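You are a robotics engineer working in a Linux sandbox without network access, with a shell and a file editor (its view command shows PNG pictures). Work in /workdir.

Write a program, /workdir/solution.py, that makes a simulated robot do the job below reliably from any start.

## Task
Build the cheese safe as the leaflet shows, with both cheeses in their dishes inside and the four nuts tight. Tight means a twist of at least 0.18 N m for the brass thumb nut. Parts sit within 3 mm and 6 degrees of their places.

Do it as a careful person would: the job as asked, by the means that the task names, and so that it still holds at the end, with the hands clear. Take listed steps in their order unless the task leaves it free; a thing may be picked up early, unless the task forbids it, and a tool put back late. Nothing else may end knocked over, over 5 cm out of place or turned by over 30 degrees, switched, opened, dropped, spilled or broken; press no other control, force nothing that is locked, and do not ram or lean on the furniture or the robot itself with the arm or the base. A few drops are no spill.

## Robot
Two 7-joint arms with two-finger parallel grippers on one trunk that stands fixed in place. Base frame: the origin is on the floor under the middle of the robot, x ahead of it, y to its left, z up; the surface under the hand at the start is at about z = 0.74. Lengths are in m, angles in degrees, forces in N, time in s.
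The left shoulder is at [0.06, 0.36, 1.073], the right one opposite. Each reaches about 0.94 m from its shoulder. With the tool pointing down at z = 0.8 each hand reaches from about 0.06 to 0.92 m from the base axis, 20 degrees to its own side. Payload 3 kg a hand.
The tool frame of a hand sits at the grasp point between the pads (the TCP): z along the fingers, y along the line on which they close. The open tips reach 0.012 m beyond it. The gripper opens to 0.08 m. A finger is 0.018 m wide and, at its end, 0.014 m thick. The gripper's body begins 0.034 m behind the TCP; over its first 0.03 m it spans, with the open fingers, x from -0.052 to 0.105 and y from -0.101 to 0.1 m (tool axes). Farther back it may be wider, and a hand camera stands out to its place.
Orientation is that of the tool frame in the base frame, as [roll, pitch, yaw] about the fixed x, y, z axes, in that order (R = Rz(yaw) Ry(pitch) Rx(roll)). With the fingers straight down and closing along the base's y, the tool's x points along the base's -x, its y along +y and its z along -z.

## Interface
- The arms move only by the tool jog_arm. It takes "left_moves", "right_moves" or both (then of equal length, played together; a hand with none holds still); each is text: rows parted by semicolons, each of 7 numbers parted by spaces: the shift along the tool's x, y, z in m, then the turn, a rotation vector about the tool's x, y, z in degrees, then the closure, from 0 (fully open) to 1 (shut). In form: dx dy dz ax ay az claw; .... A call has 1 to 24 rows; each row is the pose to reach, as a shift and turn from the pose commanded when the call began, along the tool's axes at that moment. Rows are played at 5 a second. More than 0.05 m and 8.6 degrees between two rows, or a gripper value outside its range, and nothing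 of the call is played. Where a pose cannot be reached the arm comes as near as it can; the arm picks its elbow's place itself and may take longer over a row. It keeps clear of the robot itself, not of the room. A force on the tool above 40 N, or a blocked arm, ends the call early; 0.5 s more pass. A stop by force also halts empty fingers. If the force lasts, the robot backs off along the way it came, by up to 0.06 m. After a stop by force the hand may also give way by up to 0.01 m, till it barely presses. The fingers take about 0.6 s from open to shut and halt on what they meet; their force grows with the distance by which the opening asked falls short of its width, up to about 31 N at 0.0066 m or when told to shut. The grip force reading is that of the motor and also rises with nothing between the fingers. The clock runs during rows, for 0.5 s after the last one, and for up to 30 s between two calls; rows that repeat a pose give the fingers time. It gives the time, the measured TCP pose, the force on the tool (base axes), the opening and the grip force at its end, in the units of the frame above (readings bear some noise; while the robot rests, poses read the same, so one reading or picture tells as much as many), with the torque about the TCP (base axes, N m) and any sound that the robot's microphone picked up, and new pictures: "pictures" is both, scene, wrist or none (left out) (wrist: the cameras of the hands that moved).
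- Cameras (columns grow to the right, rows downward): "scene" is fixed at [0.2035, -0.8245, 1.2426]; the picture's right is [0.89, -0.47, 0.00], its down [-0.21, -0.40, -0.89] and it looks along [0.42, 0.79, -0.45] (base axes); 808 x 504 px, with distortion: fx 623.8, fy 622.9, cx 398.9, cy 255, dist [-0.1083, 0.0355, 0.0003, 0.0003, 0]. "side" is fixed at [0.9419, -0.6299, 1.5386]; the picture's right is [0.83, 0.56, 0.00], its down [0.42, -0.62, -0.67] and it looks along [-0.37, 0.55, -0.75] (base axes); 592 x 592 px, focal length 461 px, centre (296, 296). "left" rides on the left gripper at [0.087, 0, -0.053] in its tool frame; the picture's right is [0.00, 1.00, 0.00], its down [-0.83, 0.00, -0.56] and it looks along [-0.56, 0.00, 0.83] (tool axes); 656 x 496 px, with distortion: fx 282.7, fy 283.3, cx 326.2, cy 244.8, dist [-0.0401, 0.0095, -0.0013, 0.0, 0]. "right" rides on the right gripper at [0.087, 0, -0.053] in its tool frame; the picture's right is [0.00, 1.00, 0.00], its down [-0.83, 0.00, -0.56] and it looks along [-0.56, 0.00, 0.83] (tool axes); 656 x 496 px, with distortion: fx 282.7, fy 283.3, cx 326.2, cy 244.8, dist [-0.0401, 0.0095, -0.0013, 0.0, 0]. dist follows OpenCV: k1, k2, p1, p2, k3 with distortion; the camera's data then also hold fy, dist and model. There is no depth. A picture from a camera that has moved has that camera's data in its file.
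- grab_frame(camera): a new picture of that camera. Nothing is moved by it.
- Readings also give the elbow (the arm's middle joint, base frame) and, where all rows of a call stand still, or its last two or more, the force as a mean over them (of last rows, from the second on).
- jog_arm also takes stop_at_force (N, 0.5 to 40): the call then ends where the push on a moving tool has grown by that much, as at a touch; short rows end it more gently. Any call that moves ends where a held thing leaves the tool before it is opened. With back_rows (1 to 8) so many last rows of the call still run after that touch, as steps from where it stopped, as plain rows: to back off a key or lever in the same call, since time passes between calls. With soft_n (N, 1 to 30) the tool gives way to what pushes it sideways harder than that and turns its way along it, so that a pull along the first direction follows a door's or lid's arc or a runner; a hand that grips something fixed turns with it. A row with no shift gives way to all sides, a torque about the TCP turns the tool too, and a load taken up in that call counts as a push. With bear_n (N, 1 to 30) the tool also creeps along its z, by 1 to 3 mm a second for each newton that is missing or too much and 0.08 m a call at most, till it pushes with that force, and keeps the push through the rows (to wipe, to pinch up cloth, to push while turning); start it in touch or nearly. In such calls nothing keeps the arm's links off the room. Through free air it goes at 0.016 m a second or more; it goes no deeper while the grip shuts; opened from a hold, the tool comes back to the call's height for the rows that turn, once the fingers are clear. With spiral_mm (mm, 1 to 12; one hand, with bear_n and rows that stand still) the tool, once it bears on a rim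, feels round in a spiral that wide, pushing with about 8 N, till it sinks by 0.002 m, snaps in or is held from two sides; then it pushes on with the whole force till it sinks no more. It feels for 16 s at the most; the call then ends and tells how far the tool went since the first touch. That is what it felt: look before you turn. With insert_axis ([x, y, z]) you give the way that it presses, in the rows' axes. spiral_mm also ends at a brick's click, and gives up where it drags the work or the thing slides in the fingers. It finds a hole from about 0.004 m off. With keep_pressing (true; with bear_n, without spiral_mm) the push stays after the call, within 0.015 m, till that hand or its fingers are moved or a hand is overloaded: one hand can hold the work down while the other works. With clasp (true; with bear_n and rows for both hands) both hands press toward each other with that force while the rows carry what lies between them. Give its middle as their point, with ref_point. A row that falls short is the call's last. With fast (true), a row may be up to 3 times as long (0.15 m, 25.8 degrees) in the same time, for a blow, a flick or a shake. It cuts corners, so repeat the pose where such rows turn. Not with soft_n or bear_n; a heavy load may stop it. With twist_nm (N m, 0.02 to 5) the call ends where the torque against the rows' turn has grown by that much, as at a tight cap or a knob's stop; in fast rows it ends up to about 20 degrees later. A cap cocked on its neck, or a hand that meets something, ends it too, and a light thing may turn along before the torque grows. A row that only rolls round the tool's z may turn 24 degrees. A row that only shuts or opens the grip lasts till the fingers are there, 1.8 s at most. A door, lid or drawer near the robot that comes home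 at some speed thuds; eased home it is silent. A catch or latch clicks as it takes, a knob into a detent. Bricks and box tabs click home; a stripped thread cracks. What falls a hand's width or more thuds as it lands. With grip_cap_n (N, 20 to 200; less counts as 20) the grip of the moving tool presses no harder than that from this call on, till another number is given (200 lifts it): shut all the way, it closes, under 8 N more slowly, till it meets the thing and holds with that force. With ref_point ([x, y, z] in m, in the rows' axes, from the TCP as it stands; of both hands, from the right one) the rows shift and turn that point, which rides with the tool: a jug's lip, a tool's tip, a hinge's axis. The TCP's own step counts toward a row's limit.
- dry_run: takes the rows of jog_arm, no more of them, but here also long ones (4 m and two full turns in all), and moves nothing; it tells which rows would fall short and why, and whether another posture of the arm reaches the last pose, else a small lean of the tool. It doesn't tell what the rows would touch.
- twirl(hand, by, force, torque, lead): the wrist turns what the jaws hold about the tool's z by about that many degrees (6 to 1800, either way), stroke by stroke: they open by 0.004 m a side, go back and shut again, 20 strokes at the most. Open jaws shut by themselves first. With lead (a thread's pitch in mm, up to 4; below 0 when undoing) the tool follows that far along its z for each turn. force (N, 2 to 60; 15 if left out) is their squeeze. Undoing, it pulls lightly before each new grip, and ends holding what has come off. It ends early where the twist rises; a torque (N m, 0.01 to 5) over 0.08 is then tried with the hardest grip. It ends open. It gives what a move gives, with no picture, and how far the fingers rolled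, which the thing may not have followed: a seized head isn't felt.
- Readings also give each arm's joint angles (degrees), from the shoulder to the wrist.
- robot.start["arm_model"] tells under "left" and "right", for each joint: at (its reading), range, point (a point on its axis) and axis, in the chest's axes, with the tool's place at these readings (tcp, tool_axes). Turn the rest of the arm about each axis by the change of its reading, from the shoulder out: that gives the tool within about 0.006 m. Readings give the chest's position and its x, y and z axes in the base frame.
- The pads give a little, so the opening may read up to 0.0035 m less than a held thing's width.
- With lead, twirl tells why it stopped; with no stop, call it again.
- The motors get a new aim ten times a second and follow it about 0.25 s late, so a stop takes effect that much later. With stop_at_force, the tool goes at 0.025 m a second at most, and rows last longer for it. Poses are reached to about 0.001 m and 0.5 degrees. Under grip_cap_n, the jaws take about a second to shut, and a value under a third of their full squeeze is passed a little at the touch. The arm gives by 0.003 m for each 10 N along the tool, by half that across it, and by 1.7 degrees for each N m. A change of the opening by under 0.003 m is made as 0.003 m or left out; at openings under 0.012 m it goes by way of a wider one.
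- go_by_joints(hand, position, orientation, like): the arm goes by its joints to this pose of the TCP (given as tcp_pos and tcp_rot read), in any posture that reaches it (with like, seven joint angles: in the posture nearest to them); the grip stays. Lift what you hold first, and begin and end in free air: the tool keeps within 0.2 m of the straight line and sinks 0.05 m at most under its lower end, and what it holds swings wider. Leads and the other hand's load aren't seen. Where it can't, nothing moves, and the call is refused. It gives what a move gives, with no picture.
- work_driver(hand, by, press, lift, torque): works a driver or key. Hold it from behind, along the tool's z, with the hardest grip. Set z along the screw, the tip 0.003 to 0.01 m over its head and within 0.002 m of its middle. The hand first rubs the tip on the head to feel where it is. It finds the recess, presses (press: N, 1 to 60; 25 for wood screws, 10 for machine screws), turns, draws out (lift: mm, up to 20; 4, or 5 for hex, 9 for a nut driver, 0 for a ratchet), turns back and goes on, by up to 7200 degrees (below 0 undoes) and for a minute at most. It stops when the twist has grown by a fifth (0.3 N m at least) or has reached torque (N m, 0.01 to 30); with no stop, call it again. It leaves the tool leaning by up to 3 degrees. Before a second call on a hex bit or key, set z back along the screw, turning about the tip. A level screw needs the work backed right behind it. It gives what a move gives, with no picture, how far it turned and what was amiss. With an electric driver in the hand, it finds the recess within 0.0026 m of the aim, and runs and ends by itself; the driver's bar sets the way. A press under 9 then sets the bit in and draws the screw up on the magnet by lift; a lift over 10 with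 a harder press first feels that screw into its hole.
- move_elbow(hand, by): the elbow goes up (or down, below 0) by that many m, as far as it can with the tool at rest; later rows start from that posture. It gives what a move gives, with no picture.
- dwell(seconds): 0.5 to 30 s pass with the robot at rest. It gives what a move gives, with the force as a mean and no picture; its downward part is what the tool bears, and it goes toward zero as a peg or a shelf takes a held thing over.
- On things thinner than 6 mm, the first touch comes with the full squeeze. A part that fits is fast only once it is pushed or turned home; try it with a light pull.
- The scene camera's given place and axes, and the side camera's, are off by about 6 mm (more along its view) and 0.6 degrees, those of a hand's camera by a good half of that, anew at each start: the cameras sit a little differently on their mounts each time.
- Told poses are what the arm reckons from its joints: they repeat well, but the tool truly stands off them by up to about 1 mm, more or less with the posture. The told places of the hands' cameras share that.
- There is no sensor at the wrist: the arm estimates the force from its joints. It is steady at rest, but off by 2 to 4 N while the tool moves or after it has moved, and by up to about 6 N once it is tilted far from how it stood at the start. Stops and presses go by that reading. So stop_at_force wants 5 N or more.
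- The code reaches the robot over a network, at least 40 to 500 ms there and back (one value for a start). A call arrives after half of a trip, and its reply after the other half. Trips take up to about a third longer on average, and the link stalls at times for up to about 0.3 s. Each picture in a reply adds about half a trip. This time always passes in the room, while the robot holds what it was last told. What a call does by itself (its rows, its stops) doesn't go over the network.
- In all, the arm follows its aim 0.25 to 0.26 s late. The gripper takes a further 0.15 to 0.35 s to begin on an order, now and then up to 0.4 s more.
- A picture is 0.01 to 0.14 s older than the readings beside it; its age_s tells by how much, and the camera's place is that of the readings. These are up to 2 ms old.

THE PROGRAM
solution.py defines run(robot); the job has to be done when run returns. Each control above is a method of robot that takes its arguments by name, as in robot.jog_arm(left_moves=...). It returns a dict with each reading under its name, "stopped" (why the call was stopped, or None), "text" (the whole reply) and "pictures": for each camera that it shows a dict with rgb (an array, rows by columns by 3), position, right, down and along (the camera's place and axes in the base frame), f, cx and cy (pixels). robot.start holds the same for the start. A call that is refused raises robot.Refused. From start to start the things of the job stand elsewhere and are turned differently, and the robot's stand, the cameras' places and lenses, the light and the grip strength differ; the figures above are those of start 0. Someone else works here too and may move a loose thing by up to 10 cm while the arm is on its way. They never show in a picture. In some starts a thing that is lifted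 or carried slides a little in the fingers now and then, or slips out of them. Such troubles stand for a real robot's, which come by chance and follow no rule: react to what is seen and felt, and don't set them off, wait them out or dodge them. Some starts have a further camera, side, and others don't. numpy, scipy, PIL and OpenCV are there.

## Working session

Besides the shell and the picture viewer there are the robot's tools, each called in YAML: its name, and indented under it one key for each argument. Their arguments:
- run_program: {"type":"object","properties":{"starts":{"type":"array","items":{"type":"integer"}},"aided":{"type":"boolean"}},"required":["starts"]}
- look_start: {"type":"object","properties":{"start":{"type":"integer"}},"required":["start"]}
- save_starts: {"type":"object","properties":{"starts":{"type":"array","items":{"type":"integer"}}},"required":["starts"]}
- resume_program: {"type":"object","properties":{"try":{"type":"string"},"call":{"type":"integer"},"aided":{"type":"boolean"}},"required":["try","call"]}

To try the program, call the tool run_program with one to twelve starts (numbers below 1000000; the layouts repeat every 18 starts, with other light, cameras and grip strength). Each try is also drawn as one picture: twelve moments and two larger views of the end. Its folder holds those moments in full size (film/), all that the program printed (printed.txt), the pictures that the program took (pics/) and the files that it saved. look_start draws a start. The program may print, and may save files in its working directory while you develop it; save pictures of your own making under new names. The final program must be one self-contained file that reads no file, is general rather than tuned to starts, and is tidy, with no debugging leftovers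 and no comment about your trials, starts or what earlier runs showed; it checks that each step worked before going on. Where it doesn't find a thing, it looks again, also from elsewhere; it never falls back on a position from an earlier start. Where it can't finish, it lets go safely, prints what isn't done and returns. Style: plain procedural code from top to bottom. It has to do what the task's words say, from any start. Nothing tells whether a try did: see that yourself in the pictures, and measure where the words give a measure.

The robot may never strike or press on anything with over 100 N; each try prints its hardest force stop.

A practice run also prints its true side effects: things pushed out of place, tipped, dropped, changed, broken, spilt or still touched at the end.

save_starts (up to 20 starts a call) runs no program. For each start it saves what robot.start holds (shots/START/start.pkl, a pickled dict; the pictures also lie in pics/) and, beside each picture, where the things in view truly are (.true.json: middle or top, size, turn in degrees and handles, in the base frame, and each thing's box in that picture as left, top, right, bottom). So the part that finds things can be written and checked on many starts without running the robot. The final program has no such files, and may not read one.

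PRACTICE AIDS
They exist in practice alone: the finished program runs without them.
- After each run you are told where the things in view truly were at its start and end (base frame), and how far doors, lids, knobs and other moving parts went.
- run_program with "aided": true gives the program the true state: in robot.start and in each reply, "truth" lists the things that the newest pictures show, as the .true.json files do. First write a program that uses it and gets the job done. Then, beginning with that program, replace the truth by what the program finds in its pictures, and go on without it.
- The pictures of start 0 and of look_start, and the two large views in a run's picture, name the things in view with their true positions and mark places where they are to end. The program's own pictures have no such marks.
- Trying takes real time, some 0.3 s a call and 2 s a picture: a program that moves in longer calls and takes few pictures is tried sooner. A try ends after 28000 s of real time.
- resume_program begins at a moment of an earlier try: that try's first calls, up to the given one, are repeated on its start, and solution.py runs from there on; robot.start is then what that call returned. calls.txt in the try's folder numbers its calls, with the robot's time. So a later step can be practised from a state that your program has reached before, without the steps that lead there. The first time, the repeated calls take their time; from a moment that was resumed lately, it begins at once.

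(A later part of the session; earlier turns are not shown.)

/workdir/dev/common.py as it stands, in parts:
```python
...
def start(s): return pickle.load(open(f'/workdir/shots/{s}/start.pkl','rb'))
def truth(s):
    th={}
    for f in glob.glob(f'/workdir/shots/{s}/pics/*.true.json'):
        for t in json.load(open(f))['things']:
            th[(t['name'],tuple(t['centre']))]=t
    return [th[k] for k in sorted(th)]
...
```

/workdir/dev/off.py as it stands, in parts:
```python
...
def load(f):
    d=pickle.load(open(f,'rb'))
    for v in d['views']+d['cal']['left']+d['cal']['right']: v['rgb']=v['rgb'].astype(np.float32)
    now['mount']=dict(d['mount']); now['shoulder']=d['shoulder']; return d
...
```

```bash
cd /workdir && cat src/e_search.py src/f_survey.py dev/t_survey.py dev/off.py
```

```text
# ---------------------------------------------------------------- finding things on the table

TOPS = {"base": 0.0, "leaflet": 0.0, "post": HOLDER_FLOOR + POST_LENGTH, "panel": HOLDER_FLOOR + PANEL_HEIGHT,
        "board": HOLDER_FLOOR + PANEL_HEIGHT, "roof": ROOF_THICK, "cheese": CHEESE_HEIGHT, "nut": NUT_HEIGHT}
WORKSPACE = ((0.2, -0.75), (1.1, 0.75))
CELL = 0.002


def grid_over(area):
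    xs, ys = (np.arange(low, high, CELL) for low, high in zip(*area))
    return np.stack(np.meshgrid(xs, ys, [TABLE], indexing="ij"), -1)[:, :, 0]


def plan_view(view, grid, height, solids=()):
    """The view as it falls on a level plane, and how much it is worth at each place there."""
    points, eye = grid + height * UP, eye_of(view)[:3, 3]
    colours, inside = colours_at(view, points)
    behind = hidden(eye, points[::3, ::3], view["solids"] + list(solids), 0.002)
    behind = ndimage.binary_dilation(behind).repeat(3, 0).repeat(3, 1)[:grid.shape[0], :grid.shape[1]]
    rays = points - eye
    steep = np.maximum(0, -unit(rays)[..., 2] - 0.3)
    return colours, (inside & ~behind) * steep / np.maximum(np.linalg.norm(rays, axis=-1), 0.3)


def blend(views, grid, height, measure, solids=()):
    """The mean over the views of some measure of their plan views."""
    total, worth = 0.0, 0.05
    for view in views:
        colours, weight = plan_view(view, grid, height, solids)
        total, worth = total + measure(colours) * weight, worth + weight
    return (total / worth).astype(np.float32)


def stencil(size, angle=0.0):
    """Coordinates of the cells around a place, along axes turned by the angle."""
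    x, y = np.meshgrid(*[np.arange(-round(size / CELL), round(size / CELL) + 1) * CELL] * 2, indexing="ij")
    cos, sin = np.cos(np.radians(angle)), np.sin(np.radians(angle))
    return cos * x + sin * y, cos * y - sin * x


def correlate(picture, weights):
    return cv2.filter2D(picture.astype(np.float32), -1, weights.astype(np.float32), borderType=cv2.BORDER_CONSTANT)


def stand_out(picture, inside, around):
    return correlate(picture, inside / inside.sum() - around / around.sum())


def roundness(colours, radius):
    """How much of a circle of this radius shows around each place."""
    logs = np.log(colours + 10)
    dx, dy = (cv2.Sobel(logs, cv2.CV_32F, *order) / 8 for order in ((0, 1), (1, 0)))
    power = (dx * dx + dy * dy).sum(2) + 0.03 ** 2
    x, y = stencil(radius + 2 * CELL)
    band = np.exp(-0.5 * ((np.hypot(x, y) - radius) / (0.6 * CELL)) ** 2)
    doubled = 2 * np.arctan2(y, x)
    return (correlate((dx * dx - dy * dy).sum(2) / power, band * np.cos(doubled))
            + correlate(2 * (dx * dy).sum(2) / power, band * np.sin(doubled))) / band.sum()


def nut_likeness(colours):
    radius = np.hypot(*stencil(NUT_RADIUS))
    hole = -stand_out(np.log(colours.sum(2) + 30), radius < 0.003, (radius > 0.006) & (radius < 0.011))
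    return roundness(colours, NUT_RADIUS) * (0.6 + np.clip(hole, 0, 0.6)) * (1 - greenness(colours))


def cheese_likeness(colours):
    radius = np.hypot(*stencil(CHEESE_RADIUS))
    inside = (radius < 0.018) / (radius < 0.018).sum()
    yellow = (paleness(colours) < 0.3) & (colours[..., 1] > 0.72 * colours[..., 0])
    return roundness(colours, CHEESE_RADIUS - 0.001) * correlate(yellow, inside)


def pattern(kind, angle):
    """The cells that the part covers when seen from above, and those around it."""
    u, v = stencil({"post": 0.04, "leaflet": 0.27}.get(kind, 0.17), angle)
    along, across = np.abs(u), np.abs(v)
    square = np.maximum(along, across)
    if kind == "base":
        dish = np.hypot(along - DISH_RADIUS, across)
        return dish < DISH_RADIUS - 0.002, (dish > DISH_RADIUS + 0.004) & (square < 0.08)
    if kind == "panel":
        return ((along < PANEL_HALF) & (across < 0.003),
                (along < PANEL_HALF + 0.02) & (across < 0.022) & ((across > 0.009) | (along > PANEL_HALF + 0.003)))
    if kind == "leaflet":
        return ((along < LEAFLET_HALF) & (v > 0) & (v < 0.03),
                (along < LEAFLET_HALF + 0.05) & (v > -0.015) & (v < np.where(along > LEAFLET_HALF + 0.005, 0.03, -0.003)))
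    half = HALVES[kind][0]
    return square < half, (square > half + 0.004) & (square < half + 0.016)


def likeness(kind, views, grid, solids):
    """Maps of how well the part matches at each place, one for each turn of it that is tried."""
    if kind in ("nut", "cheese"):
        return [(0, blend(views, grid, TOPS[kind], nut_likeness if kind == "nut" else cheese_likeness, solids))]
    if kind == "base":
        picture = blend(views, grid, DISH_RIM, lambda colours: paleness(colours) * (1 - greenness(colours)))
    elif kind == "leaflet":
        picture = blend(views, grid, 0.0, paleness, solids)
    elif kind == "post":
        picture = np.min([blend(views, grid, TOPS[kind] - drop, greenness) for drop in (0.002, 0.04, 0.08)], 0)
    else:
        picture = blend(views, grid, TOPS[kind] - 0.002, greenness)
    period, step = {"base": (180, 6), "leaflet": (360, 4), "roof": (90, 3), "post": (90, 15), "panel": (180, 3)}[kind]
    return ((angle, stand_out(picture, *pattern(kind, angle))) for angle in range(0, period, step))


def search(kind, views, count, area=WORKSPACE, solids=()):
    """The places most like the part, outside the given boxes, as pairs of likeness and pose."""
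    grid = grid_over(area)
    scores, angles = np.zeros(grid.shape[:2]), np.zeros(grid.shape[:2])
    for angle, score in likeness(kind, views, grid, solids):
        angles[score > scores] = angle
        scores = np.maximum(scores, score)
    scores[floor_distance(solids, grid) < 0.005] = 0
    places = []
    for _ in range(count):
        best = np.unravel_index(np.argmax(scores), scores.shape)
        pose = pose_of(grid[best] + TOPS[kind] * UP, angles[best])
        places.append((float(scores[best]), pose))
        scores[floor_distance(body(kind, pose), grid) < 0.02] = 0
    return places


def standing(kind, views, pose, solids=(), doubt=0.004):
    """Fits an upright part near the pose given."""
    turn = 0 if kind in ("nut", "cheese") else 8 if kind == "post" else 3
    return fit(views, OUTLINES[kind], pose, (doubt, doubt, 0.001, 0, 0, turn), (6, 3, 2, 1.5), solids)


def handle_along_x(views, roof):
    """The roof's pose, turned so that x runs along its handle."""
    bar = np.array([[(x, 0, HANDLE_HEIGHT) for x in np.linspace(-0.025, 0.025, 11)]])
    turns = [roof, roof @ pose_of((0, 0, 0), 90)]
    return min(turns, key=lambda turn: sum((greenness(colours) * inside).sum() for colours, inside in
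                                           (colours_at(view, apply(turn, bar)) for view in views)))


def grooves_along_xy(view, post):
    """The post's pose, turned so that its grooves face x and y, and how clearly they show."""
    def patch(x, y):
        spots = np.array([[(x + dx, y + dy, 0) for dx in (-0.001, 0, 0.001) for dy in (-0.001, 0, 0.001)]])
        return np.log(colours_at(view, apply(post, spots))[0][0] + 10)

    paint = np.median(np.vstack([patch(x, y) for x in (-0.009, 0.009) for y in (-0.009, 0.009)]), 0)
    odd = [np.abs(patch(x, y) - paint).mean() for x, y in ((0.009, 0), (0, 0.009), (-0.009, 0), (0, -0.009))]
    along_x, along_y = odd[0] - odd[2], odd[1] - odd[3]
    yaw = np.degrees(np.arctan2(np.sign(along_y), np.sign(along_x))) - 45
    return post @ pose_of((0, 0, 0), yaw), min(abs(along_x), abs(along_y))


def board_beside(views, panels):
    """The back board stands in the rack's last slot, at one end of the row of gauze panels."""
    first = panels[0]
    offsets = [apply(inverse(first), panel[:3, 3])[1] for panel in panels]
    ends = [first @ pose_of((0, y, 0)) for y in (min(offsets) - PANEL_PITCH, max(offsets) + PANEL_PITCH)]
    solids = [solid for panel in panels for solid in body("panel", panel)]
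    shares = [standing("board", views, end, solids, 0.001)[1] for end in ends]
    return ends[int(np.argmax(shares))]


def holder(poses, length, breadth, height):
    """The box of a stand, around the row of parts in it."""
    ends = max(itertools.combinations(poses, 2), key=lambda pair: gap(*pair))
    way = ends[1][:3, 3] - ends[0][:3, 3]
    frame = pose_of((*(ends[0][:2, 3] + way[:2] / 2), TABLE), np.degrees(np.arctan2(way[1], way[0])))
    return box(frame, (-length / 2, -breadth / 2, 0), (length / 2, breadth / 2, height))


def table_margin(views, solids):
    """A map of how far each place lies inside the table's edge."""
    grid = grid_over(WORKSPACE)
    top = (blend(views, grid, 0.0, woodness) > 0.4) | (floor_distance(solids, grid) < 0.03)
    top = ndimage.binary_fill_holes(ndimage.binary_opening(ndimage.binary_closing(top, iterations=4), iterations=8))
    return ndimage.distance_transform_edt(top) * CELL


def margin_at(points):
    cells = ((np.asarray(points)[..., :2] - WORKSPACE[0]) / CELL).round().astype(int)
    cells = np.clip(cells, 0, np.array(now["margin"].shape) - 1)
    return now["margin"][cells[..., 0], cells[..., 1]]


# ---------------------------------------------------------------- the first look around

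KIT = (("roof", 1), ("post", 4), ("panel", 3), ("cheese", 2), ("nut", 4))
LEAST_LIKENESS = {"base": 0.5, "leaflet": 0.6, "roof": 0.6, "post": 0.55, "panel": 0.55, "cheese": 0.35, "nut": 0.45}
# Places from which both hands look at the table: x, y on their own side, height over the table, yaw, tilt.
LOOKOUTS = ((0.74, 0.3, 0.38, 0, -15), (0.42, 0.36, 0.41, 0, -20), (0.6, 0.22, 0.36, -50, -10),
            (0.72, 0.36, 0.33, -110, -10), (0.45, 0.3, 0.34, 40, -10))


def parts(kind=None, done=None):
    return [part for part in now["parts"] if kind in (None, part["kind"]) and done in (None, part["done"])]


def obstacles(*but):
    """The boxes of everything on the table but the parts given."""
    others = [part for part in parts() if not any(part is one for one in but)]
    return now["fixtures"] + body("base", now["base"]) + [solid for part in others
                                                          for solid in body(part["kind"], part["pose"])]


def look_around(index):
    x, y, height, yaw, tilt = LOOKOUTS[index]
    for hand in HANDS:
        if tool(hand)[1, 3] * SIDE[hand] < 0.1:
            move(hand, raised(tool(hand), TRAVEL_HEIGHT), rest_pose(hand))
    goals = {hand: tool_pose((x, y * SIDE[hand], TABLE + height), yaw * SIDE[hand], tilt) for hand in HANDS}
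    move_both({hand: within_reach(hand, goal) for hand, goal in goals.items()}, settle=1)
    return [look(hand) for hand in HANDS]


def balance_colours(views):
    grid = grid_over(((0.4, -0.45), (0.85, 0.45)))[::4, ::4]
    for hand in HANDS:
        own = [view for view in views if view["name"] == hand]
        colours = np.vstack([colours[weight > 0] for colours, weight in (plan_view(view, grid, 0.0) for view in own)])
        now["balance"][hand] = (WOOD / np.median((colours + 1) / (colours[:, :1] + 1), 0)).astype(np.float32)
        for view in own:
            view["rgb"] *= now["balance"][hand]


def find_base(views):
    fits = [standing("base", views, pose, doubt=0.008) for score, pose in search("base", views, 3)
            if score > LEAST_LIKENESS["base"]]
    return max(fits, key=lambda result: result[1])[0] if fits else None


def calibrate(hand):
    """Finds where the hand's camera really sits, by turning it over the base."""
    views = []
    centre = now["base"][:3, 3]
    for turn, height in ((40, 0.215), (-40, 0.33), (-120, 0.215)):
        goal = within_reach(hand, tool_pose(centre + height * UP, bearing(hand, centre) + turn * SIDE[hand]), 0.03)
        (move if views else travel)(hand, goal, settle=1)
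        views.append(look(hand))
    mount = now["mount"][hand]
    pose, share = fit(views, base_outline, now["base"], (0.01, 0.01, 0, 0, 0, 3), (12, 8, 5, 3, 2, 1.5), calibrate=True)
    if share < 0.6:
        now["mount"][hand] = mount
        return None
    now["base"] = pose
    return views


def find_parts(views):
    """Lists the kit's parts and what else stands in the way. Returns whether all of the kit was found."""
    now["parts"], now["fixtures"] = [], []
    score, leaflet = search("leaflet", views, 1, solids=obstacles())[0]
    if score > LEAST_LIKENESS["leaflet"]:
        now["fixtures"] += body("leaflet", leaflet)
    for kind, count in KIT:
        solids = obstacles()
        poses = [standing(kind, views, pose, solids)[0] for score, pose in search(kind, views, count, solids=solids)
                 if score > LEAST_LIKENESS[kind]]
        if len(poses) < count:
            print("Not all found yet:", kind)
            return False
        if kind == "roof":
            poses = [handle_along_x(views, poses[0])]
        now["parts"] += [{"kind": kind, "pose": pose, "done": False} for pose in poses]
        if kind == "post":
            now["fixtures"].append(holder(poses, 3 * POST_PITCH + 0.06, 0.054, HOLDER_FLOOR))
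        if kind == "panel":
            board = board_beside(views, poses)
            now["parts"].append({"kind": "board", "pose": board, "done": False})
            now["fixtures"].append(holder(poses + [board], 3 * PANEL_PITCH + 0.05, 0.19, 0.035))
    now["margin"] = table_margin(views, obstacles())
    return True


def survey(start):
    """Finds the base, calibrates both hand cameras on it and finds the parts. Looks from more places if need be."""
    views = [view_of(hand, start["pictures"][hand]) for hand in HANDS] + look_around(0) + look_around(1)
    balance_colours(views)
    waiting = list(HANDS)
    for index in range(2, len(LOOKOUTS) + 1):
        if waiting:
            now["base"] = find_base(views[-6:])
        while waiting and now["base"] is not None:
            close = calibrate(waiting[0])
            if close is None:
                break
            views += close
            waiting.pop(0)
        if not waiting and find_parts(views):
            return True
        if index < len(LOOKOUTS):
            views += look_around(index)
    return False


import pickle
def base_outline(eye):
    parts=[]
    for sign in (1,-1):
        rim=ring((sign*DISH_RADIUS,0,DISH_RIM),DISH_RADIUS,WHITE,48); parts.append(rim[np.abs(rim[:,0])>0.004])
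    return np.vstack(parts)
def run(robot):
    now.update(robot=robot,reply=robot.start,opening={h:OPEN for h in HANDS})
    now['shoulder']={h:np.array(robot.start['arm_model'][h]['point'][0])+robot.start['chest position'] for h in HANDS}
    now['mount']={h:inverse(tool(h))@camera_pose(robot.start['pictures'][h]) for h in HANDS}
    views=[view_of(n,p) for n,p in robot.start['pictures'].items()]
    truth=robot.start['truth']
    for x,y,z,tilt in ((0.74,0.32,0.38,-15),(0.42,0.40,0.41,-20)):
        move_both({h:tool_pose((x,y*SIDE[h],TABLE+z),0,tilt) for h in HANDS},settle=1)
        views+=[look(h) for h in HANDS]
    c=np.array([t for t in truth if 'base' in t['name']][0]['centre'])
    cal={}
    for h in HANDS:
        cal[h]=[]; az=bearing(h,c)
        for i,(turn,z) in enumerate(((45,0.215),(-40,0.33),(-125,0.215))):
            g=within_reach(h,tool_pose((c[0],c[1],TABLE+z),az+turn*SIDE[h]),0.03)
            if i==0: travel(h,g,settle=1)
            else: move(h,g,settle=1)
            cal[h].append(look(h)); print(h,now['reply'][h+'_joint angles'],wrist_turn(h,tool(h)).round(),(tool(h)-g)[:3,3].round(4))
    for v in views+cal['left']+cal['right']: v['rgb']=v['rgb'].round().astype(np.uint8)
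    pickle.dump(dict(views=views,cal=cal,truth=truth,mount=now['mount'],shoulder=now['shoulder']),open('survey.pkl','wb'))
import sys,glob,pickle,numpy as np,cv2,time
np.set_printoptions(precision=4,suppress=True,linewidth=170)
for f in sorted(glob.glob('/workdir/src/*.py')): exec(compile(open(f).read(),f,'exec'),globals())
def load(f):
    d=pickle.load(open(f,'rb'))
    for v in d['views']+d['cal']['left']+d['cal']['right']: v['rgb']=v['rgb'].astype(np.float32)
    now['mount']=dict(d['mount']); now['shoulder']=d['shoulder']; return d
def tr(truth,name): return [t for t in truth if name in t['name']]
def draw(view,shape,pose,solids=(),scale=2,im=None,reach=1.5):
    if im is None: im=cv2.resize((255*(np.clip(view['rgb'][:,:,::-1],0,255)/255.)**0.75).astype(np.uint8),None,fx=scale,fy=scale,interpolation=cv2.INTER_CUBIC)
    eye=eye_of(view); pts,pix,nn,ok=match_edges(view,eye,shape,pose,reach,solids); uv=project(view,eye,apply(pose,pts))[0]
    for a,b,o in zip(uv,pix,ok):
        cv2.circle(im,tuple(np.round((a+.5)*scale-.5).astype(int)),1,(0,255,0) if o and np.linalg.norm(a-b)<.8 else (0,0,255),-1)
    return im
def calib(d):
    t=tr(d['truth'],'base')[0]; b=pose_of((*t['centre'][:2],TABLE),t['yaw'])
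    for h in HANDS:
        m0=now['mount'][h].copy()
        p,q=fit(d['cal'][h],base_outline,b,(.01,.01,0,0,0,3),(12,8,5,3,2,1.5),calibrate=True)
        d['cal_'+h]=(p,q,(now['mount'][h]-m0)[:3,3]*1e3)
    return p
```

```bash
cd /workdir && cat dev/common.py dev/x2.py dev/show.py dev/geom.py dev/tab.py; ls runs; python3 - <<'E'
import json
print(json.dumps(json.load(open('shots/0/pics/000_scene.true.json')))[:3500])
E
```

```text
import pickle,json,glob,numpy as np,cv2
def start(s): return pickle.load(open(f'/workdir/shots/{s}/start.pkl','rb'))
def truth(s):
    th={}
    for f in glob.glob(f'/workdir/shots/{s}/pics/*.true.json'):
        for t in json.load(open(f))['things']:
            th[(t['name'],tuple(t['centre']))]=t
    return [th[k] for k in sorted(th)]
def K(p): return np.array([[p['f'],0,p['cx']],[0,p.get('fy',p['f']),p['cy']],[0,0,1]])
def ray(p,uv):
    n=cv2.undistortPoints(np.array(uv,float).reshape(-1,1,2),K(p),np.array(p.get('dist',np.zeros(5)))).reshape(-1,2)
    return n[:,:1]*np.array(p['right'])+n[:,1:]*np.array(p['down'])+np.array(p['along'])
def onz(p,uv,z):
    r=ray(p,uv); o=np.array(p['position']); return o+r*((z-o[2])/r[:,2:])
def proj(p,X):
    X=np.asarray(X,float); d=X-np.array(p['position'])
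    z=d@np.array(p['along']); x=d@np.array(p['right'])/z; y=d@np.array(p['down'])/z
    k1,k2,p1,p2,k3=p.get('dist',np.zeros(5)); r2=x*x+y*y; g=1+k1*r2+k2*r2*r2
    return np.stack([p['f']*(x*g+2*p1*x*y+p2*(r2+2*x*x))+p['cx'],p.get('fy',p['f'])*(y*g+p1*(r2+2*y*y)+2*p2*x*y)+p['cy']],-1)
def ortho(p,c,yaw,z,half,res,grid=0.01,gam=0.7):
    n=int(round(half/res)); a=np.arange(-n,n+1)*res; u,v=np.meshgrid(a,-a); cs,sn=np.cos(np.radians(yaw)),np.sin(np.radians(yaw))
    X=np.stack([c[0]+u*cs-v*sn,c[1]+u*sn+v*cs,0*u+z],-1); m=proj(p,X).astype(np.float32)
    im=cv2.remap(p['rgb'][:,:,::-1].copy(),m[...,0],m[...,1],cv2.INTER_CUBIC)
    im=(255*(im/255.)**gam).astype(np.uint8)
    if grid:
        for g in np.arange(-int(half/grid),int(half/grid)+1)*grid:
            for h in np.arange(-int(half/grid),int(half/grid)+1)*grid:
                cv2.circle(im,(int(round(n+g/res)),int(round(n+h/res))),1,(0,0,255) if abs(g)>1e-9 and abs(h)>1e-9 else (255,0,0),-1)
    return im
def L(f): return pickle.load(open(f,'rb'))
exec(open('/workdir/dev/off.py').read())
NM={'base':'base','post':'post','panel':'gauze','roof':'roof','cheese':'cured','nut':'nut','board':'back'}
ims=[]
s0=search
def search(kind,views,count,**kw):
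    r=s0(kind,views,count+1,**kw); print('    ',kind,np.round([s for s,p in r],2),end=';'); return r[:count]
for f in sorted(sum([glob.glob(a) for a in sys.argv[1:]],[])):
    d=load(f); print(f); now['balance']={}; t0=time.time()
    hv=[v for v in d['views'] if v['name'] in HANDS]; vs=hv+d['cal']['left']+d['cal']['right']; balance_colours(vs)
    b=find_base(hv); print(b[:2,3]-tr(d['truth'],'base')[0]['centre'][:2])
    now['base']=calib(d); print(find_parts(vs),time.time()-t0)
    print([(p['kind'],round(1e3*float(min(np.linalg.norm(p['pose'][:2,3]-t['centre'][:2]) for t in tr(d['truth'],NM[p['kind']]))),1)) for p in parts()], yaw_of(parts('roof')[0]['pose']),tr(d['truth'],'roof')[0]['yaw'])
    v=[v for v in d['views'] if v['name']=='scene'][0]; im=np.ascontiguousarray(v['rgb'][:,:,::-1].astype(np.uint8))
    for fr,h in obstacles():
        c=np.array(list(itertools.product((-1,1),repeat=3))); uv=project(v,eye_of(v),apply(fr,c*h))[0].round().astype(int)
        for i,j in itertools.combinations(range(8),2):
            if (c[i]!=c[j]).sum()==1: cv2.line(im,tuple(uv[i]),tuple(uv[j]),(255,0,255),1)
    ims.append(np.hstack([im,cv2.resize(np.dstack([np.clip(now['margin']*1500+60*(now['margin']>0),0,255)]*3)[::-1,::-1].astype(np.uint8),(808,504))]))
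cv2.imwrite('/workdir/dev/v.png',np.vstack(ims))
import sys,pickle,cv2,numpy as np
# usage: show.py scale ncols file[:x0,y0,x1,y1] ...
sc=float(sys.argv[1]); nc=int(sys.argv[2]); ims=[]
for a in sys.argv[3:]:
    f,*c=a.split(':')
    im=pickle.load(open(f,'rb'))['rgb'][:,:,::-1] if f.endswith('pkl') else cv2.imread(f)
    if c and c[0]:
        x0,y0,x1,y1=map(int,c[0].split(',')); im=im[y0:y1,x0:x1]
    if len(c)>1 and 'r' in c[1]: im=im[::-1,::-1]
    if len(c)>1 and 'g' in c[1]: im=(255*(im/255.)**0.6).astype(np.uint8)
    ims.append(cv2.resize(im,None,fx=sc,fy=sc,interpolation=cv2.INTER_CUBIC if sc>1 else cv2.INTER_AREA))
H=max(i.shape[0] for i in ims); W=max(i.shape[1] for i in ims)
ims=[cv2.copyMakeBorder(i,0,H-i.shape[0],0,W-i.shape[1],0) for i in ims]
while len(ims)%nc: ims.append(np.zeros_like(ims[0]))
cv2.imwrite('/workdir/dev/v.png',np.vstack([np.hstack(ims[i:i+nc]) for i in range(0,len(ims),nc)]))
import sys; sys.path.insert(0,'/workdir/dev')
from common import *
from scipy.spatial.transform import Rotation as Rot
from scipy.optimize import least_squares
np.set_printoptions(precision=4,suppress=True,linewidth=170)
def Rz(a): return Rot.from_euler('z',a).as_matrix()
def camof(p,mode):
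    if mode=='cam': 
        C=np.stack([p['right'],p['down'],p['along']],1); return p['position'],Rot.from_matrix(C).as_matrix()
    pos,R=p['tcp']; M=np.array([[0,-.827,-.5622],[1,0,0],[0,-.5622,.827]]); return pos+R@[.087,0,-.0543],R@Rot.from_matrix(M).as_matrix()
def pr(p,mode,cal,X):
    c,C=camof(p,mode); c=c+C@cal[:3]; C=C@Rot.from_rotvec(cal[3:6]).as_matrix()
    q=dict(p); q.update(position=c,right=C[:,0],down=C[:,1],along=C[:,2],f=p['f']*(1+cal[6]),fy=p['fy']*(1+cal[6]),cx=p['cx']+cal[7],cy=p['cy']+cal[8],dist=p['dist']+[cal[9],0,0,0,0])
    return proj(q,X),(X-c)@C[:,2]
names='ro zd dx half zp rod rt zt ri'.split()
G0=np.array([.035,.770,.035,.1,.756,.082,.003,.8862,.032])
def model(g,cam):
    ro,zd,dx,half,zp,rod,rt,zt,ri=g; P=[];N=[];K=[];T=[];I=[]
    def add(p,t,n,k,i):
        P.append(p);T.append(np.broadcast_to(t,p.shape));N.append(np.broadcast_to(n,p.shape));K.append(np.broadcast_to(k,p.shape));I.append(np.full(len(p),i))
    a=np.linspace(0,2*np.pi,48,endpoint=False); n=np.stack([np.cos(a),np.sin(a),0*a],1); t=np.stack([-np.sin(a),np.cos(a),0*a],1)
    for s in(-1,1):
        p=n*ro+[s*dx,0,zd]; p0=n*.035+[s*.035,0,.77]; ok=(abs(p0[:,0])>.004); far=((cam-p0)*n).sum(1)<0
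        add(p[ok&far],t[ok&far],n[ok&far],[0,0,1.],0)
        add(p[ok&~far],t[ok&~far],n[ok&~far],[.33,.33,.33],1)
    for k in range(4):
        R=Rz(k*np.pi/2); c=R.T@cam; u=np.linspace(-.09,.09,19)
        z=zp if c[0]<.1 else .74
        add(np.stack([0*u+half,u,0*u+z],1)@R.T,R@[0,1.,0],R@[1.,0,0],[-.5,-.5,0],2 if c[0]<.1 else 3)
        r0=R@[.082,.082,0]; r=R@[rod,rod,0]; w=(cam-r0)*[1,1,0]; d=np.linalg.norm(w); w/=d; e=np.array([-w[1],w[0],0])
        if d>.03:
          for s in(-1,1):
            zz=np.linspace(.873,.884,6); add(r+s*e*rt+zz[:,None]*[0,0,1],[0,0,1.],s*e,[-.7,0,.7],4)
    return [np.vstack(x) for x in(P,T,N,K)]+[np.concatenate(I)]
def world(x,P): return P@Rz(x[2]).T+[x[0],x[1],0]
def match(p,uv,nn,K,r):
    im=p.setdefault('im',cv2.GaussianBlur(p['rgb'].astype(np.float32),(0,0),.7))
    o=np.arange(-r-1,r+1.01,.5); m=(uv[:,None]+o[None,:,None]*nn[:,None]).astype(np.float32)
    pf=cv2.remap(im,m[...,0],m[...,1],cv2.INTER_CUBIC); g=((pf[:,:-2]-pf[:,2:])*K[:,None]).sum(2); o=o[1:-1]
    j=np.argmax(g[:,1:-1]*np.exp(-.5*(o[1:-1]/r)**2),1)+1; i=np.arange(len(j)); a,b,c=g[i,j-1],g[i,j],g[i,j+1]
    ok=(b>=a)&(b>=c)&(b>3); d=o[j]+.25*(a-c)/np.minimum(a-2*b+c,-1e-6)
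    return d,ok
def run(pics,x0,mode,free_int=False,pervw=False,verbose=True):
    nv=len(pics); z=np.r_[x0,np.zeros(10),G0,np.zeros(3*nv)]
    sig=np.r_[1,1,1,[.01]*3,[.02]*3,np.array([.02,5,5,.02])*(1 if free_int else 1e-5),.01,.01,.01,1e-6,.01,.01,.01,1e-6,1e-6,[.0005 if pervw else 1e-7]*(3*nv)]
    z0=z.copy()
    for r in(10,7,4,2.5,2,2):
        obs=[]
        for vi,p in enumerate(pics):
            cam=Rz(z[2]).T@(p['position']-[z[0],z[1],0]); P,T,N,K,I=model(z[13:22],cam); off=z[22+3*vi:25+3*vi]
            uv,dp=pr(p,mode,z[3:13],world(z,P)+off); t=pr(p,mode,z[3:13],world(z,P+T*1e-4)+off)[0]-uv; t/=np.linalg.norm(t,axis=1)[:,None]; nn=t[:,::-1]*[1,-1]
            nn*=np.sign(((pr(p,mode,z[3:13],world(z,P+N*1e-4)+off)[0]-uv)*nn).sum(1))[:,None]
            vis=(dp>.03)&(uv[:,0]>8)&(uv[:,0]<648)&(uv[:,1]>8)&((uv[:,1]<305)|((uv[:,1]<440)&(abs(uv[:,0]-326)<85)))
            d,ok=match(p,np.where(vis[:,None],uv,50),nn,K,r); ok&=vis; obs.append((cam,ok,(uv+nn*d[:,None])[ok],nn[ok],I[ok]))
        def res(z):
            out=[((pr(p,mode,z[3:13],world(z,model(z[13:22],cam)[0][ok])+z[22+3*vi:25+3*vi])[0]-q)*nn).sum(1) for vi,(p,(cam,ok,q,nn,I)) in enumerate(zip(pics,obs))]
            return out
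        for it in range(2):
            e=np.concatenate(res(z)); act=np.where(sig>2e-6 )[0]; act=[a for a in act if (free_int or not 9<=a<13) and (r<5 or not 13<=a<22)]
            J=np.stack([(np.concatenate(res(z+np.eye(len(z))[a]*1e-5))-e)/1e-5 for a in act],1)
            for _ in range(6):
                dz=np.zeros(len(act)) if _==0 else dz
                w=1/(1+((e+J@dz)/max(.3,r/6))**2)/.5**2
                dz=-np.linalg.solve(J.T@(J*w[:,None])+np.diag(1/sig[act]**2),J.T@(w*e)+(z-z0)[act]/sig[act]**2)
            z[act]+=dz
    R=res(z)
    print(mode,'pose',z[:2],np.degrees(z[2]).round(2),'t mm',z[3:6]*1e3,'rot deg',np.degrees(z[6:9]),'int',z[9:13]); print('  ',dict(zip(names,(z[13:22]*1000).round(2).tolist())))
    print('   med|e| per view',np.array([np.median(abs(e)) for e in R]).round(2)); I=np.concatenate([o[4] for o in obs]); e=np.concatenate(R)
    print('   per kind med',[(np.median(e[I==k]).round(2).item(),np.median(abs(e[I==k])).round(2).item(),int((I==k).sum())) for k in range(5)])
    if pervw: print((z[22:].reshape(-1,3)*1e3).T.round(2))
    return z
if __name__=='__main__':
  for h in('left','right'):
    pics=[L('/workdir/runs/005_start0/cal_%s%d.pkl'%(h,i)) for i in range(12)]
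    for mode in('cam','tcp'): run(pics,[.648,.021,np.radians(-86)],mode)
    run(pics,[.648,.021,np.radians(-86)],'cam',True)
import pickle,json,glob,numpy as np,cv2
for s in range(18):
    d=pickle.load(open(f'shots/{s}/start.pkl','rb'))
    th={}
    for f in glob.glob(f'shots/{s}/pics/*.true.json'):
        for t in json.load(open(f))['things']:
            th[(t['name'],tuple(t['centre']))]=t
    print('==',s,list(d['pictures']),d['left_tcp_pos'],d['right_tcp_pos'],d['chest position'],'scene',d['pictures']['scene']['position'], d['pictures']['scene']['rgb'].shape, d['pictures']['left']['f'], d['pictures']['left']['rgb'].shape)
    for k,t in sorted(th.items()):
        print('   ',t['name'],t['centre'],t['size'],t['yaw'],t['tilt'],t['foot_top_z'], {k:v for k,v in t.items() if k not in ('name','centre','size','yaw','tilt','foot_top_z','box')} or '')
002_start1
003_start0
004_start8
005_start0
006_start18
006_start19
006_start21
006_start22
007_start19
007_start22
{"time_s": 0.0, "things": [{"name": "cheese safe base", "centre": [0.648, 0.021, 0.813], "size": [0.2, 0.2, 0.147], "yaw": -86.0, "tilt": 0, "foot_top_z": [0.74, 0.887], "box": [315, 162, 476, 304]}, {"name": "corner post", "centre": [0.528, 0.373, 0.802], "size": [0.024, 0.024, 0.1], "yaw": -98.0, "tilt": 0, "foot_top_z": [0.752, 0.852], "box": [252, 153, 266, 205]}, {"name": "corner post", "centre": [0.52, 0.316, 0.802], "size": [0.024, 0.024, 0.1], "yaw": -98.0, "tilt": 0, "foot_top_z": [0.752, 0.852], "box": [255, 162, 271, 215]}, {"name": "corner post", "centre": [0.511, 0.259, 0.802], "size": [0.024, 0.024, 0.1], "yaw": -8.0, "tilt": 0, "foot_top_z": [0.752, 0.852], "box": [261, 171, 276, 227]}, {"name": "corner post", "centre": [0.503, 0.201, 0.802], "size": [0.024, 0.024, 0.1], "yaw": 82.0, "tilt": 0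, "foot_top_z": [0.752, 0.852], "box": [266, 181, 286, 239]}, {"name": "gauze panel", "centre": [0.746, 0.24, 0.798], "size": [0.149, 0.006, 0.093], "yaw": -79.0, "tilt": 0, "foot_top_z": [0.752, 0.845], "box": [362, 153, 411, 208]}, {"name": "gauze panel", "centre": [0.794, 0.249, 0.798], "size": [0.149, 0.006, 0.093], "yaw": -79.0, "tilt": 0, "foot_top_z": [0.752, 0.845], "box": [381, 149, 430, 203]}, {"name": "gauze panel", "centre": [0.841, 0.258, 0.798], "size": [0.149, 0.006, 0.093], "yaw": -79.0, "tilt": 0, "foot_top_z": [0.752, 0.845], "box": [399, 144, 448, 198]}, {"name": "back board", "centre": [0.888, 0.267, 0.798], "size": [0.148, 0.006, 0.093], "yaw": -79.0, "tilt": 0, "foot_top_z": [0.752, 0.845], "box": [415, 141, 466, 193]}, {"name": "small cured cheese", "centre": [0.576, -0.201, 0.759], "size": [0.055, 0.055, 0.038], "yaw": 151.0, "tilt": 0, "foot_top_z": [0.74, 0.778], "box": [402, 310, 442, 352]}, {"name": "small cured cheese", "centre": [0.618, -0.286, 0.759], "size": [0.055, 0.055, 0.038], "yaw": 86.0, "tilt": 0, "foot_top_z": [0.74, 0.778], "box": [461, 332, 504, 378]}, {"name": "cheese safe roof", "centre": [0.795, -0.26, 0.758], "size": [0.206, 0.206, 0.036], "yaw": -90.0, "tilt": 0, "foot_top_z": [0.74, 0.776], "box": [473, 271, 675, 382]}, {"name": "brass thumb nut", "centre": [0.454, -0.313, 0.748], "size": [0.027, 0.027, 0.016], "yaw": 54.0, "tilt": 0, "foot_top_z": [0.74, 0.756], "box": [367, 400, 390, 423]}, {"name": "brass thumb nut", "centre": [0.645, -0.432, 0.748], "size": [0.027, 0.027, 0.016], "yaw": -113.0, "tilt": 0, "foot_top_z": [0.74, 0.756], "box": [562, 408, 587, 432]}, {"name": "brass thumb nut", "centre": [0.846, -0.058, 0.748], "size": [0.027, 0.027, 0.016], "yaw": 8.0, "tilt": 0, "foot_top_z": [0.74, 0.756], "box": [506, 247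, 523, 261]}, {"name": "brass thumb nut", "centre": [0.848, 0.021, 0.748], "size": [0.027, 0.027, 0.016], "yaw": 100.0, "tilt": 0, "foot_top_z": [0.74, 0.756], "box": [481, 231, 497, 244]}]}
```

View /workdir/start0/pics/000_scene.png

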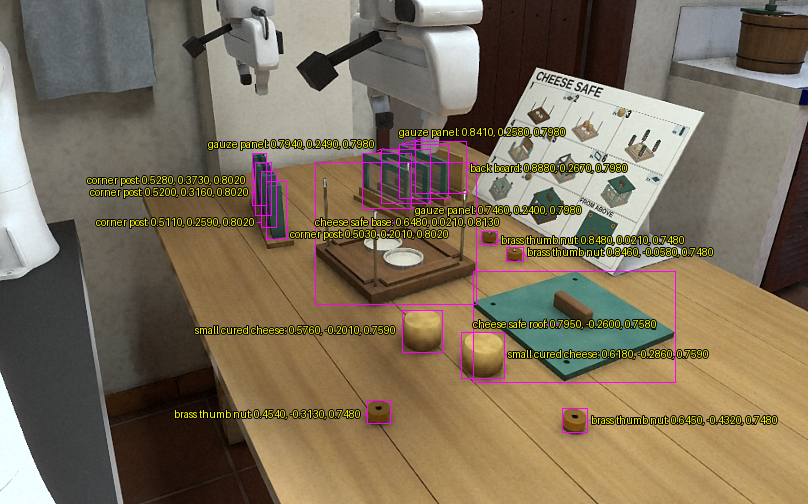

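```bash
cd /workdir && python3 - <<'E'
import sys; sys.path.insert(0,'dev')
from common import *
for s in range(18):
    T=truth(s); d=start(s)
    def f(n,y=False): return ' '.join('(%.2f,%.2f%s)'%(t['centre'][0],t['centre'][1],(',%d'%t['yaw']) if y else '') for t in T if n in t['name'])
    P=[t for t in T if 'post' in t['name']]
    print(s,'base',f('base',1),'board',f('back',1),'roof',f('roof',1),'ch',f('cured'),'nut',f('nut'),'posts',np.round(np.mean([p['centre'][:2] for p in P],0),2),P[0]['yaw']%90, [t['name'] for t in T if not any(k in t['name'] for k in ('base','back','roof','cured','nut','post','gauze'))])
E
ls pics | head -30; ls runs/003_start0 runs/004_start8 runs/005_start0 | head -80
```

```text
0 base (0.65,0.02,-86) board (0.89,0.27,-79) roof (0.80,-0.26,-90) ch (0.58,-0.20) (0.62,-0.29) nut (0.45,-0.31) (0.65,-0.43) (0.85,-0.06) (0.85,0.02) posts [0.52 0.29] 82.0 []
1 base (0.69,0.06,9) board (0.47,-0.20,85) roof (0.58,0.33,-88) ch (0.75,0.40) (0.85,0.24) nut (0.39,-0.21) (0.51,0.09) (0.69,0.49) (0.75,0.24) posts [ 0.77 -0.22] 4.0 []
2 base (0.61,0.04,102) board (0.74,0.33,-92) roof (0.68,-0.36,-21) ch (0.42,-0.39) (0.47,-0.27) nut (0.50,-0.17) (0.66,-0.20) (0.67,-0.14) (0.73,-0.15) posts [0.41 0.22] 26.0 []
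3 base (0.69,-0.07,-168) board (0.85,0.21,-94) roof (0.76,-0.43,-94) ch (0.50,-0.02) (0.51,-0.33) nut (0.59,-0.24) (0.70,-0.23) (0.81,-0.24) (0.86,0.02) posts [0.56 0.19] 85.0 []
4 base (0.74,0.07,-4) board (0.83,0.31,-92) roof (0.89,-0.41,91) ch (0.52,-0.37) (0.62,-0.17) nut (0.47,-0.10) (0.58,0.04) (0.71,-0.16) (0.82,-0.22) posts [0.56 0.27] 14.0 []
5 base (0.69,0.04,-13) board (0.79,0.28,-101) roof (0.72,-0.37,145) ch (0.40,-0.08) (0.61,-0.17) nut (0.34,-0.37) (0.52,-0.10) (0.53,0.19) (0.73,-0.11) posts [0.41 0.29] 3.0 []
6 base (0.72,0.23,-89) board (0.85,0.46,-101) roof (0.76,-0.20,-85) ch (0.49,-0.28) (0.58,0.07) nut (0.61,-0.22) (0.66,-0.39) (0.75,0.04) (0.78,0.09) posts [0.61 0.51] 85.0 []
7 base (0.56,0.10,172) board (0.74,0.36,-88) roof (0.67,-0.20,-81) ch (0.37,-0.18) (0.62,-0.38) nut (0.41,-0.27) (0.45,-0.36) (0.47,-0.07) (0.86,0.29) posts [0.45 0.39] 15.0 []
8 base (0.41,0.04,110) board (0.76,0.24,-118) roof (0.66,-0.28,-100) ch (0.47,-0.36) (0.68,0.07) nut (0.36,-0.16) (0.64,-0.03) (0.64,-0.45) (0.73,-0.13) posts [0.44 0.32] 0.0 []
9 base (0.64,0.11,-75) board (0.78,0.35,-87) roof (0.72,-0.15,-91) ch (0.44,0.13) (0.69,-0.32) nut (0.41,-0.02) (0.42,-0.28) (0.80,0.07) (0.84,0.36) posts [0.43 0.33] 5.0 []
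10 base (0.68,-0.02,-94) board (0.88,0.24,-111) roof (0.75,-0.29,-85) ch (0.47,-0.06) (0.55,-0.27) nut (0.61,-0.48) (0.80,-0.46) (0.84,-0.13) (0.90,-0.17) posts [0.56 0.28] 15.0 []
11 base (0.49,0.02,-108) board (0.80,0.25,-98) roof (0.67,-0.36,-88) ch (0.49,-0.25) (0.80,0.03) nut (0.42,-0.18) (0.68,-0.15) (0.69,0.05) (0.72,-0.09) posts [0.46 0.3 ] 27.0 []
12 base (0.59,0.10,-5) board (0.83,0.39,-73) roof (0.77,-0.17,-92) ch (0.55,-0.17) (0.57,-0.34) nut (0.46,-0.18) (0.46,-0.11) (0.58,-0.11) (0.84,0.13) posts [0.57 0.35] 3.0 []
13 base (0.61,-0.04,-82) board (0.80,0.27,-93) roof (0.62,-0.28,-87) ch (0.42,-0.07) (0.44,-0.26) nut (0.39,-0.35) (0.46,-0.42) (0.78,0.01) (0.80,-0.16) posts [0.5  0.23] 23.0 []
14 base (0.68,-0.04,-6) board (0.74,0.28,-101) roof (0.68,-0.27,-89) ch (0.30,-0.24) (0.40,-0.10) nut (0.45,-0.25) (0.52,-0.01) (0.53,-0.53) (0.82,0.25) posts [0.45 0.23] 12.0 []
15 base (0.49,-0.01,-104) board (0.82,0.20,-114) roof (0.74,-0.30,-88) ch (0.43,-0.26) (0.70,0.00) nut (0.62,-0.50) (0.70,-0.07) (0.82,-0.44) (0.86,0.05) posts [0.53 0.26] 65.0 []
16 base (0.44,-0.09,4) board (0.76,0.17,-61) roof (0.71,-0.32,-88) ch (0.44,-0.51) (0.49,-0.40) nut (0.54,-0.25) (0.58,-0.10) (0.62,-0.48) (0.81,-0.05) posts [0.44 0.24] 58.0 []
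17 base (0.67,-0.08,-88) board (0.83,0.19,-113) roof (0.72,-0.33,-96) ch (0.49,-0.15) (0.67,-0.53) nut (0.44,-0.40) (0.47,-0.24) (0.54,-0.61) (0.81,0.05) posts [0.56 0.2 ] 85.0 []
runs/003_start0:
base.pkl
calls.txt
film
film.png
leaf0.pkl
leaf1.pkl
leaf2.pkl
leaf3.pkl
leaf4.pkl
leaf5.pkl
pan.pkl
pics
post.pkl
post2.pkl
printed.txt
solution.py

runs/004_start8:
base.pkl
base2.pkl
base3.pkl
base4.pkl
calls.txt
cheese.pkl
film
film.png
leaf0.pkl
leaf1.pkl
leaf2.pkl
leaf3.pkl
nut.pkl
nut2.pkl
pan.pkl
pan2.pkl
pics
post.pkl
post2.pkl
printed.txt
roof.pkl
roof2.pkl
solution.py

runs/005_start0:
cal_left0.pkl
cal_left1.pkl
cal_left10.pkl
cal_left11.pkl
cal_left2.pkl
cal_left3.pkl
cal_left4.pkl
cal_left5.pkl
cal_left6.pkl
cal_left7.pkl
cal_left8.pkl
cal_left9.pkl
cal_right0.pkl
cal_right1.pkl
cal_right10.pkl
cal_right11.pkl
cal_right2.pkl
cal_right3.pkl
cal_right4.pkl
cal_right5.pkl
cal_right6.pkl
cal_right7.pkl
cal_right8.pkl
cal_right9.pkl
calls.txt
film
film.png
hand1.pkl
hand2.pkl
pics
pinch.pkl
printed.txt
solution.py
```

```bash
cd /workdir && python3 dev/show.py 1 2 runs/003_start0/leaf1.pkl runs/003_start0/leaf2.pkl runs/003_start0/leaf3.pkl runs/003_start0/leaf4.pkl runs/004_start8/base2.pkl::g runs/004_start8/base3.pkl::g
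```

```text
(no output)
```

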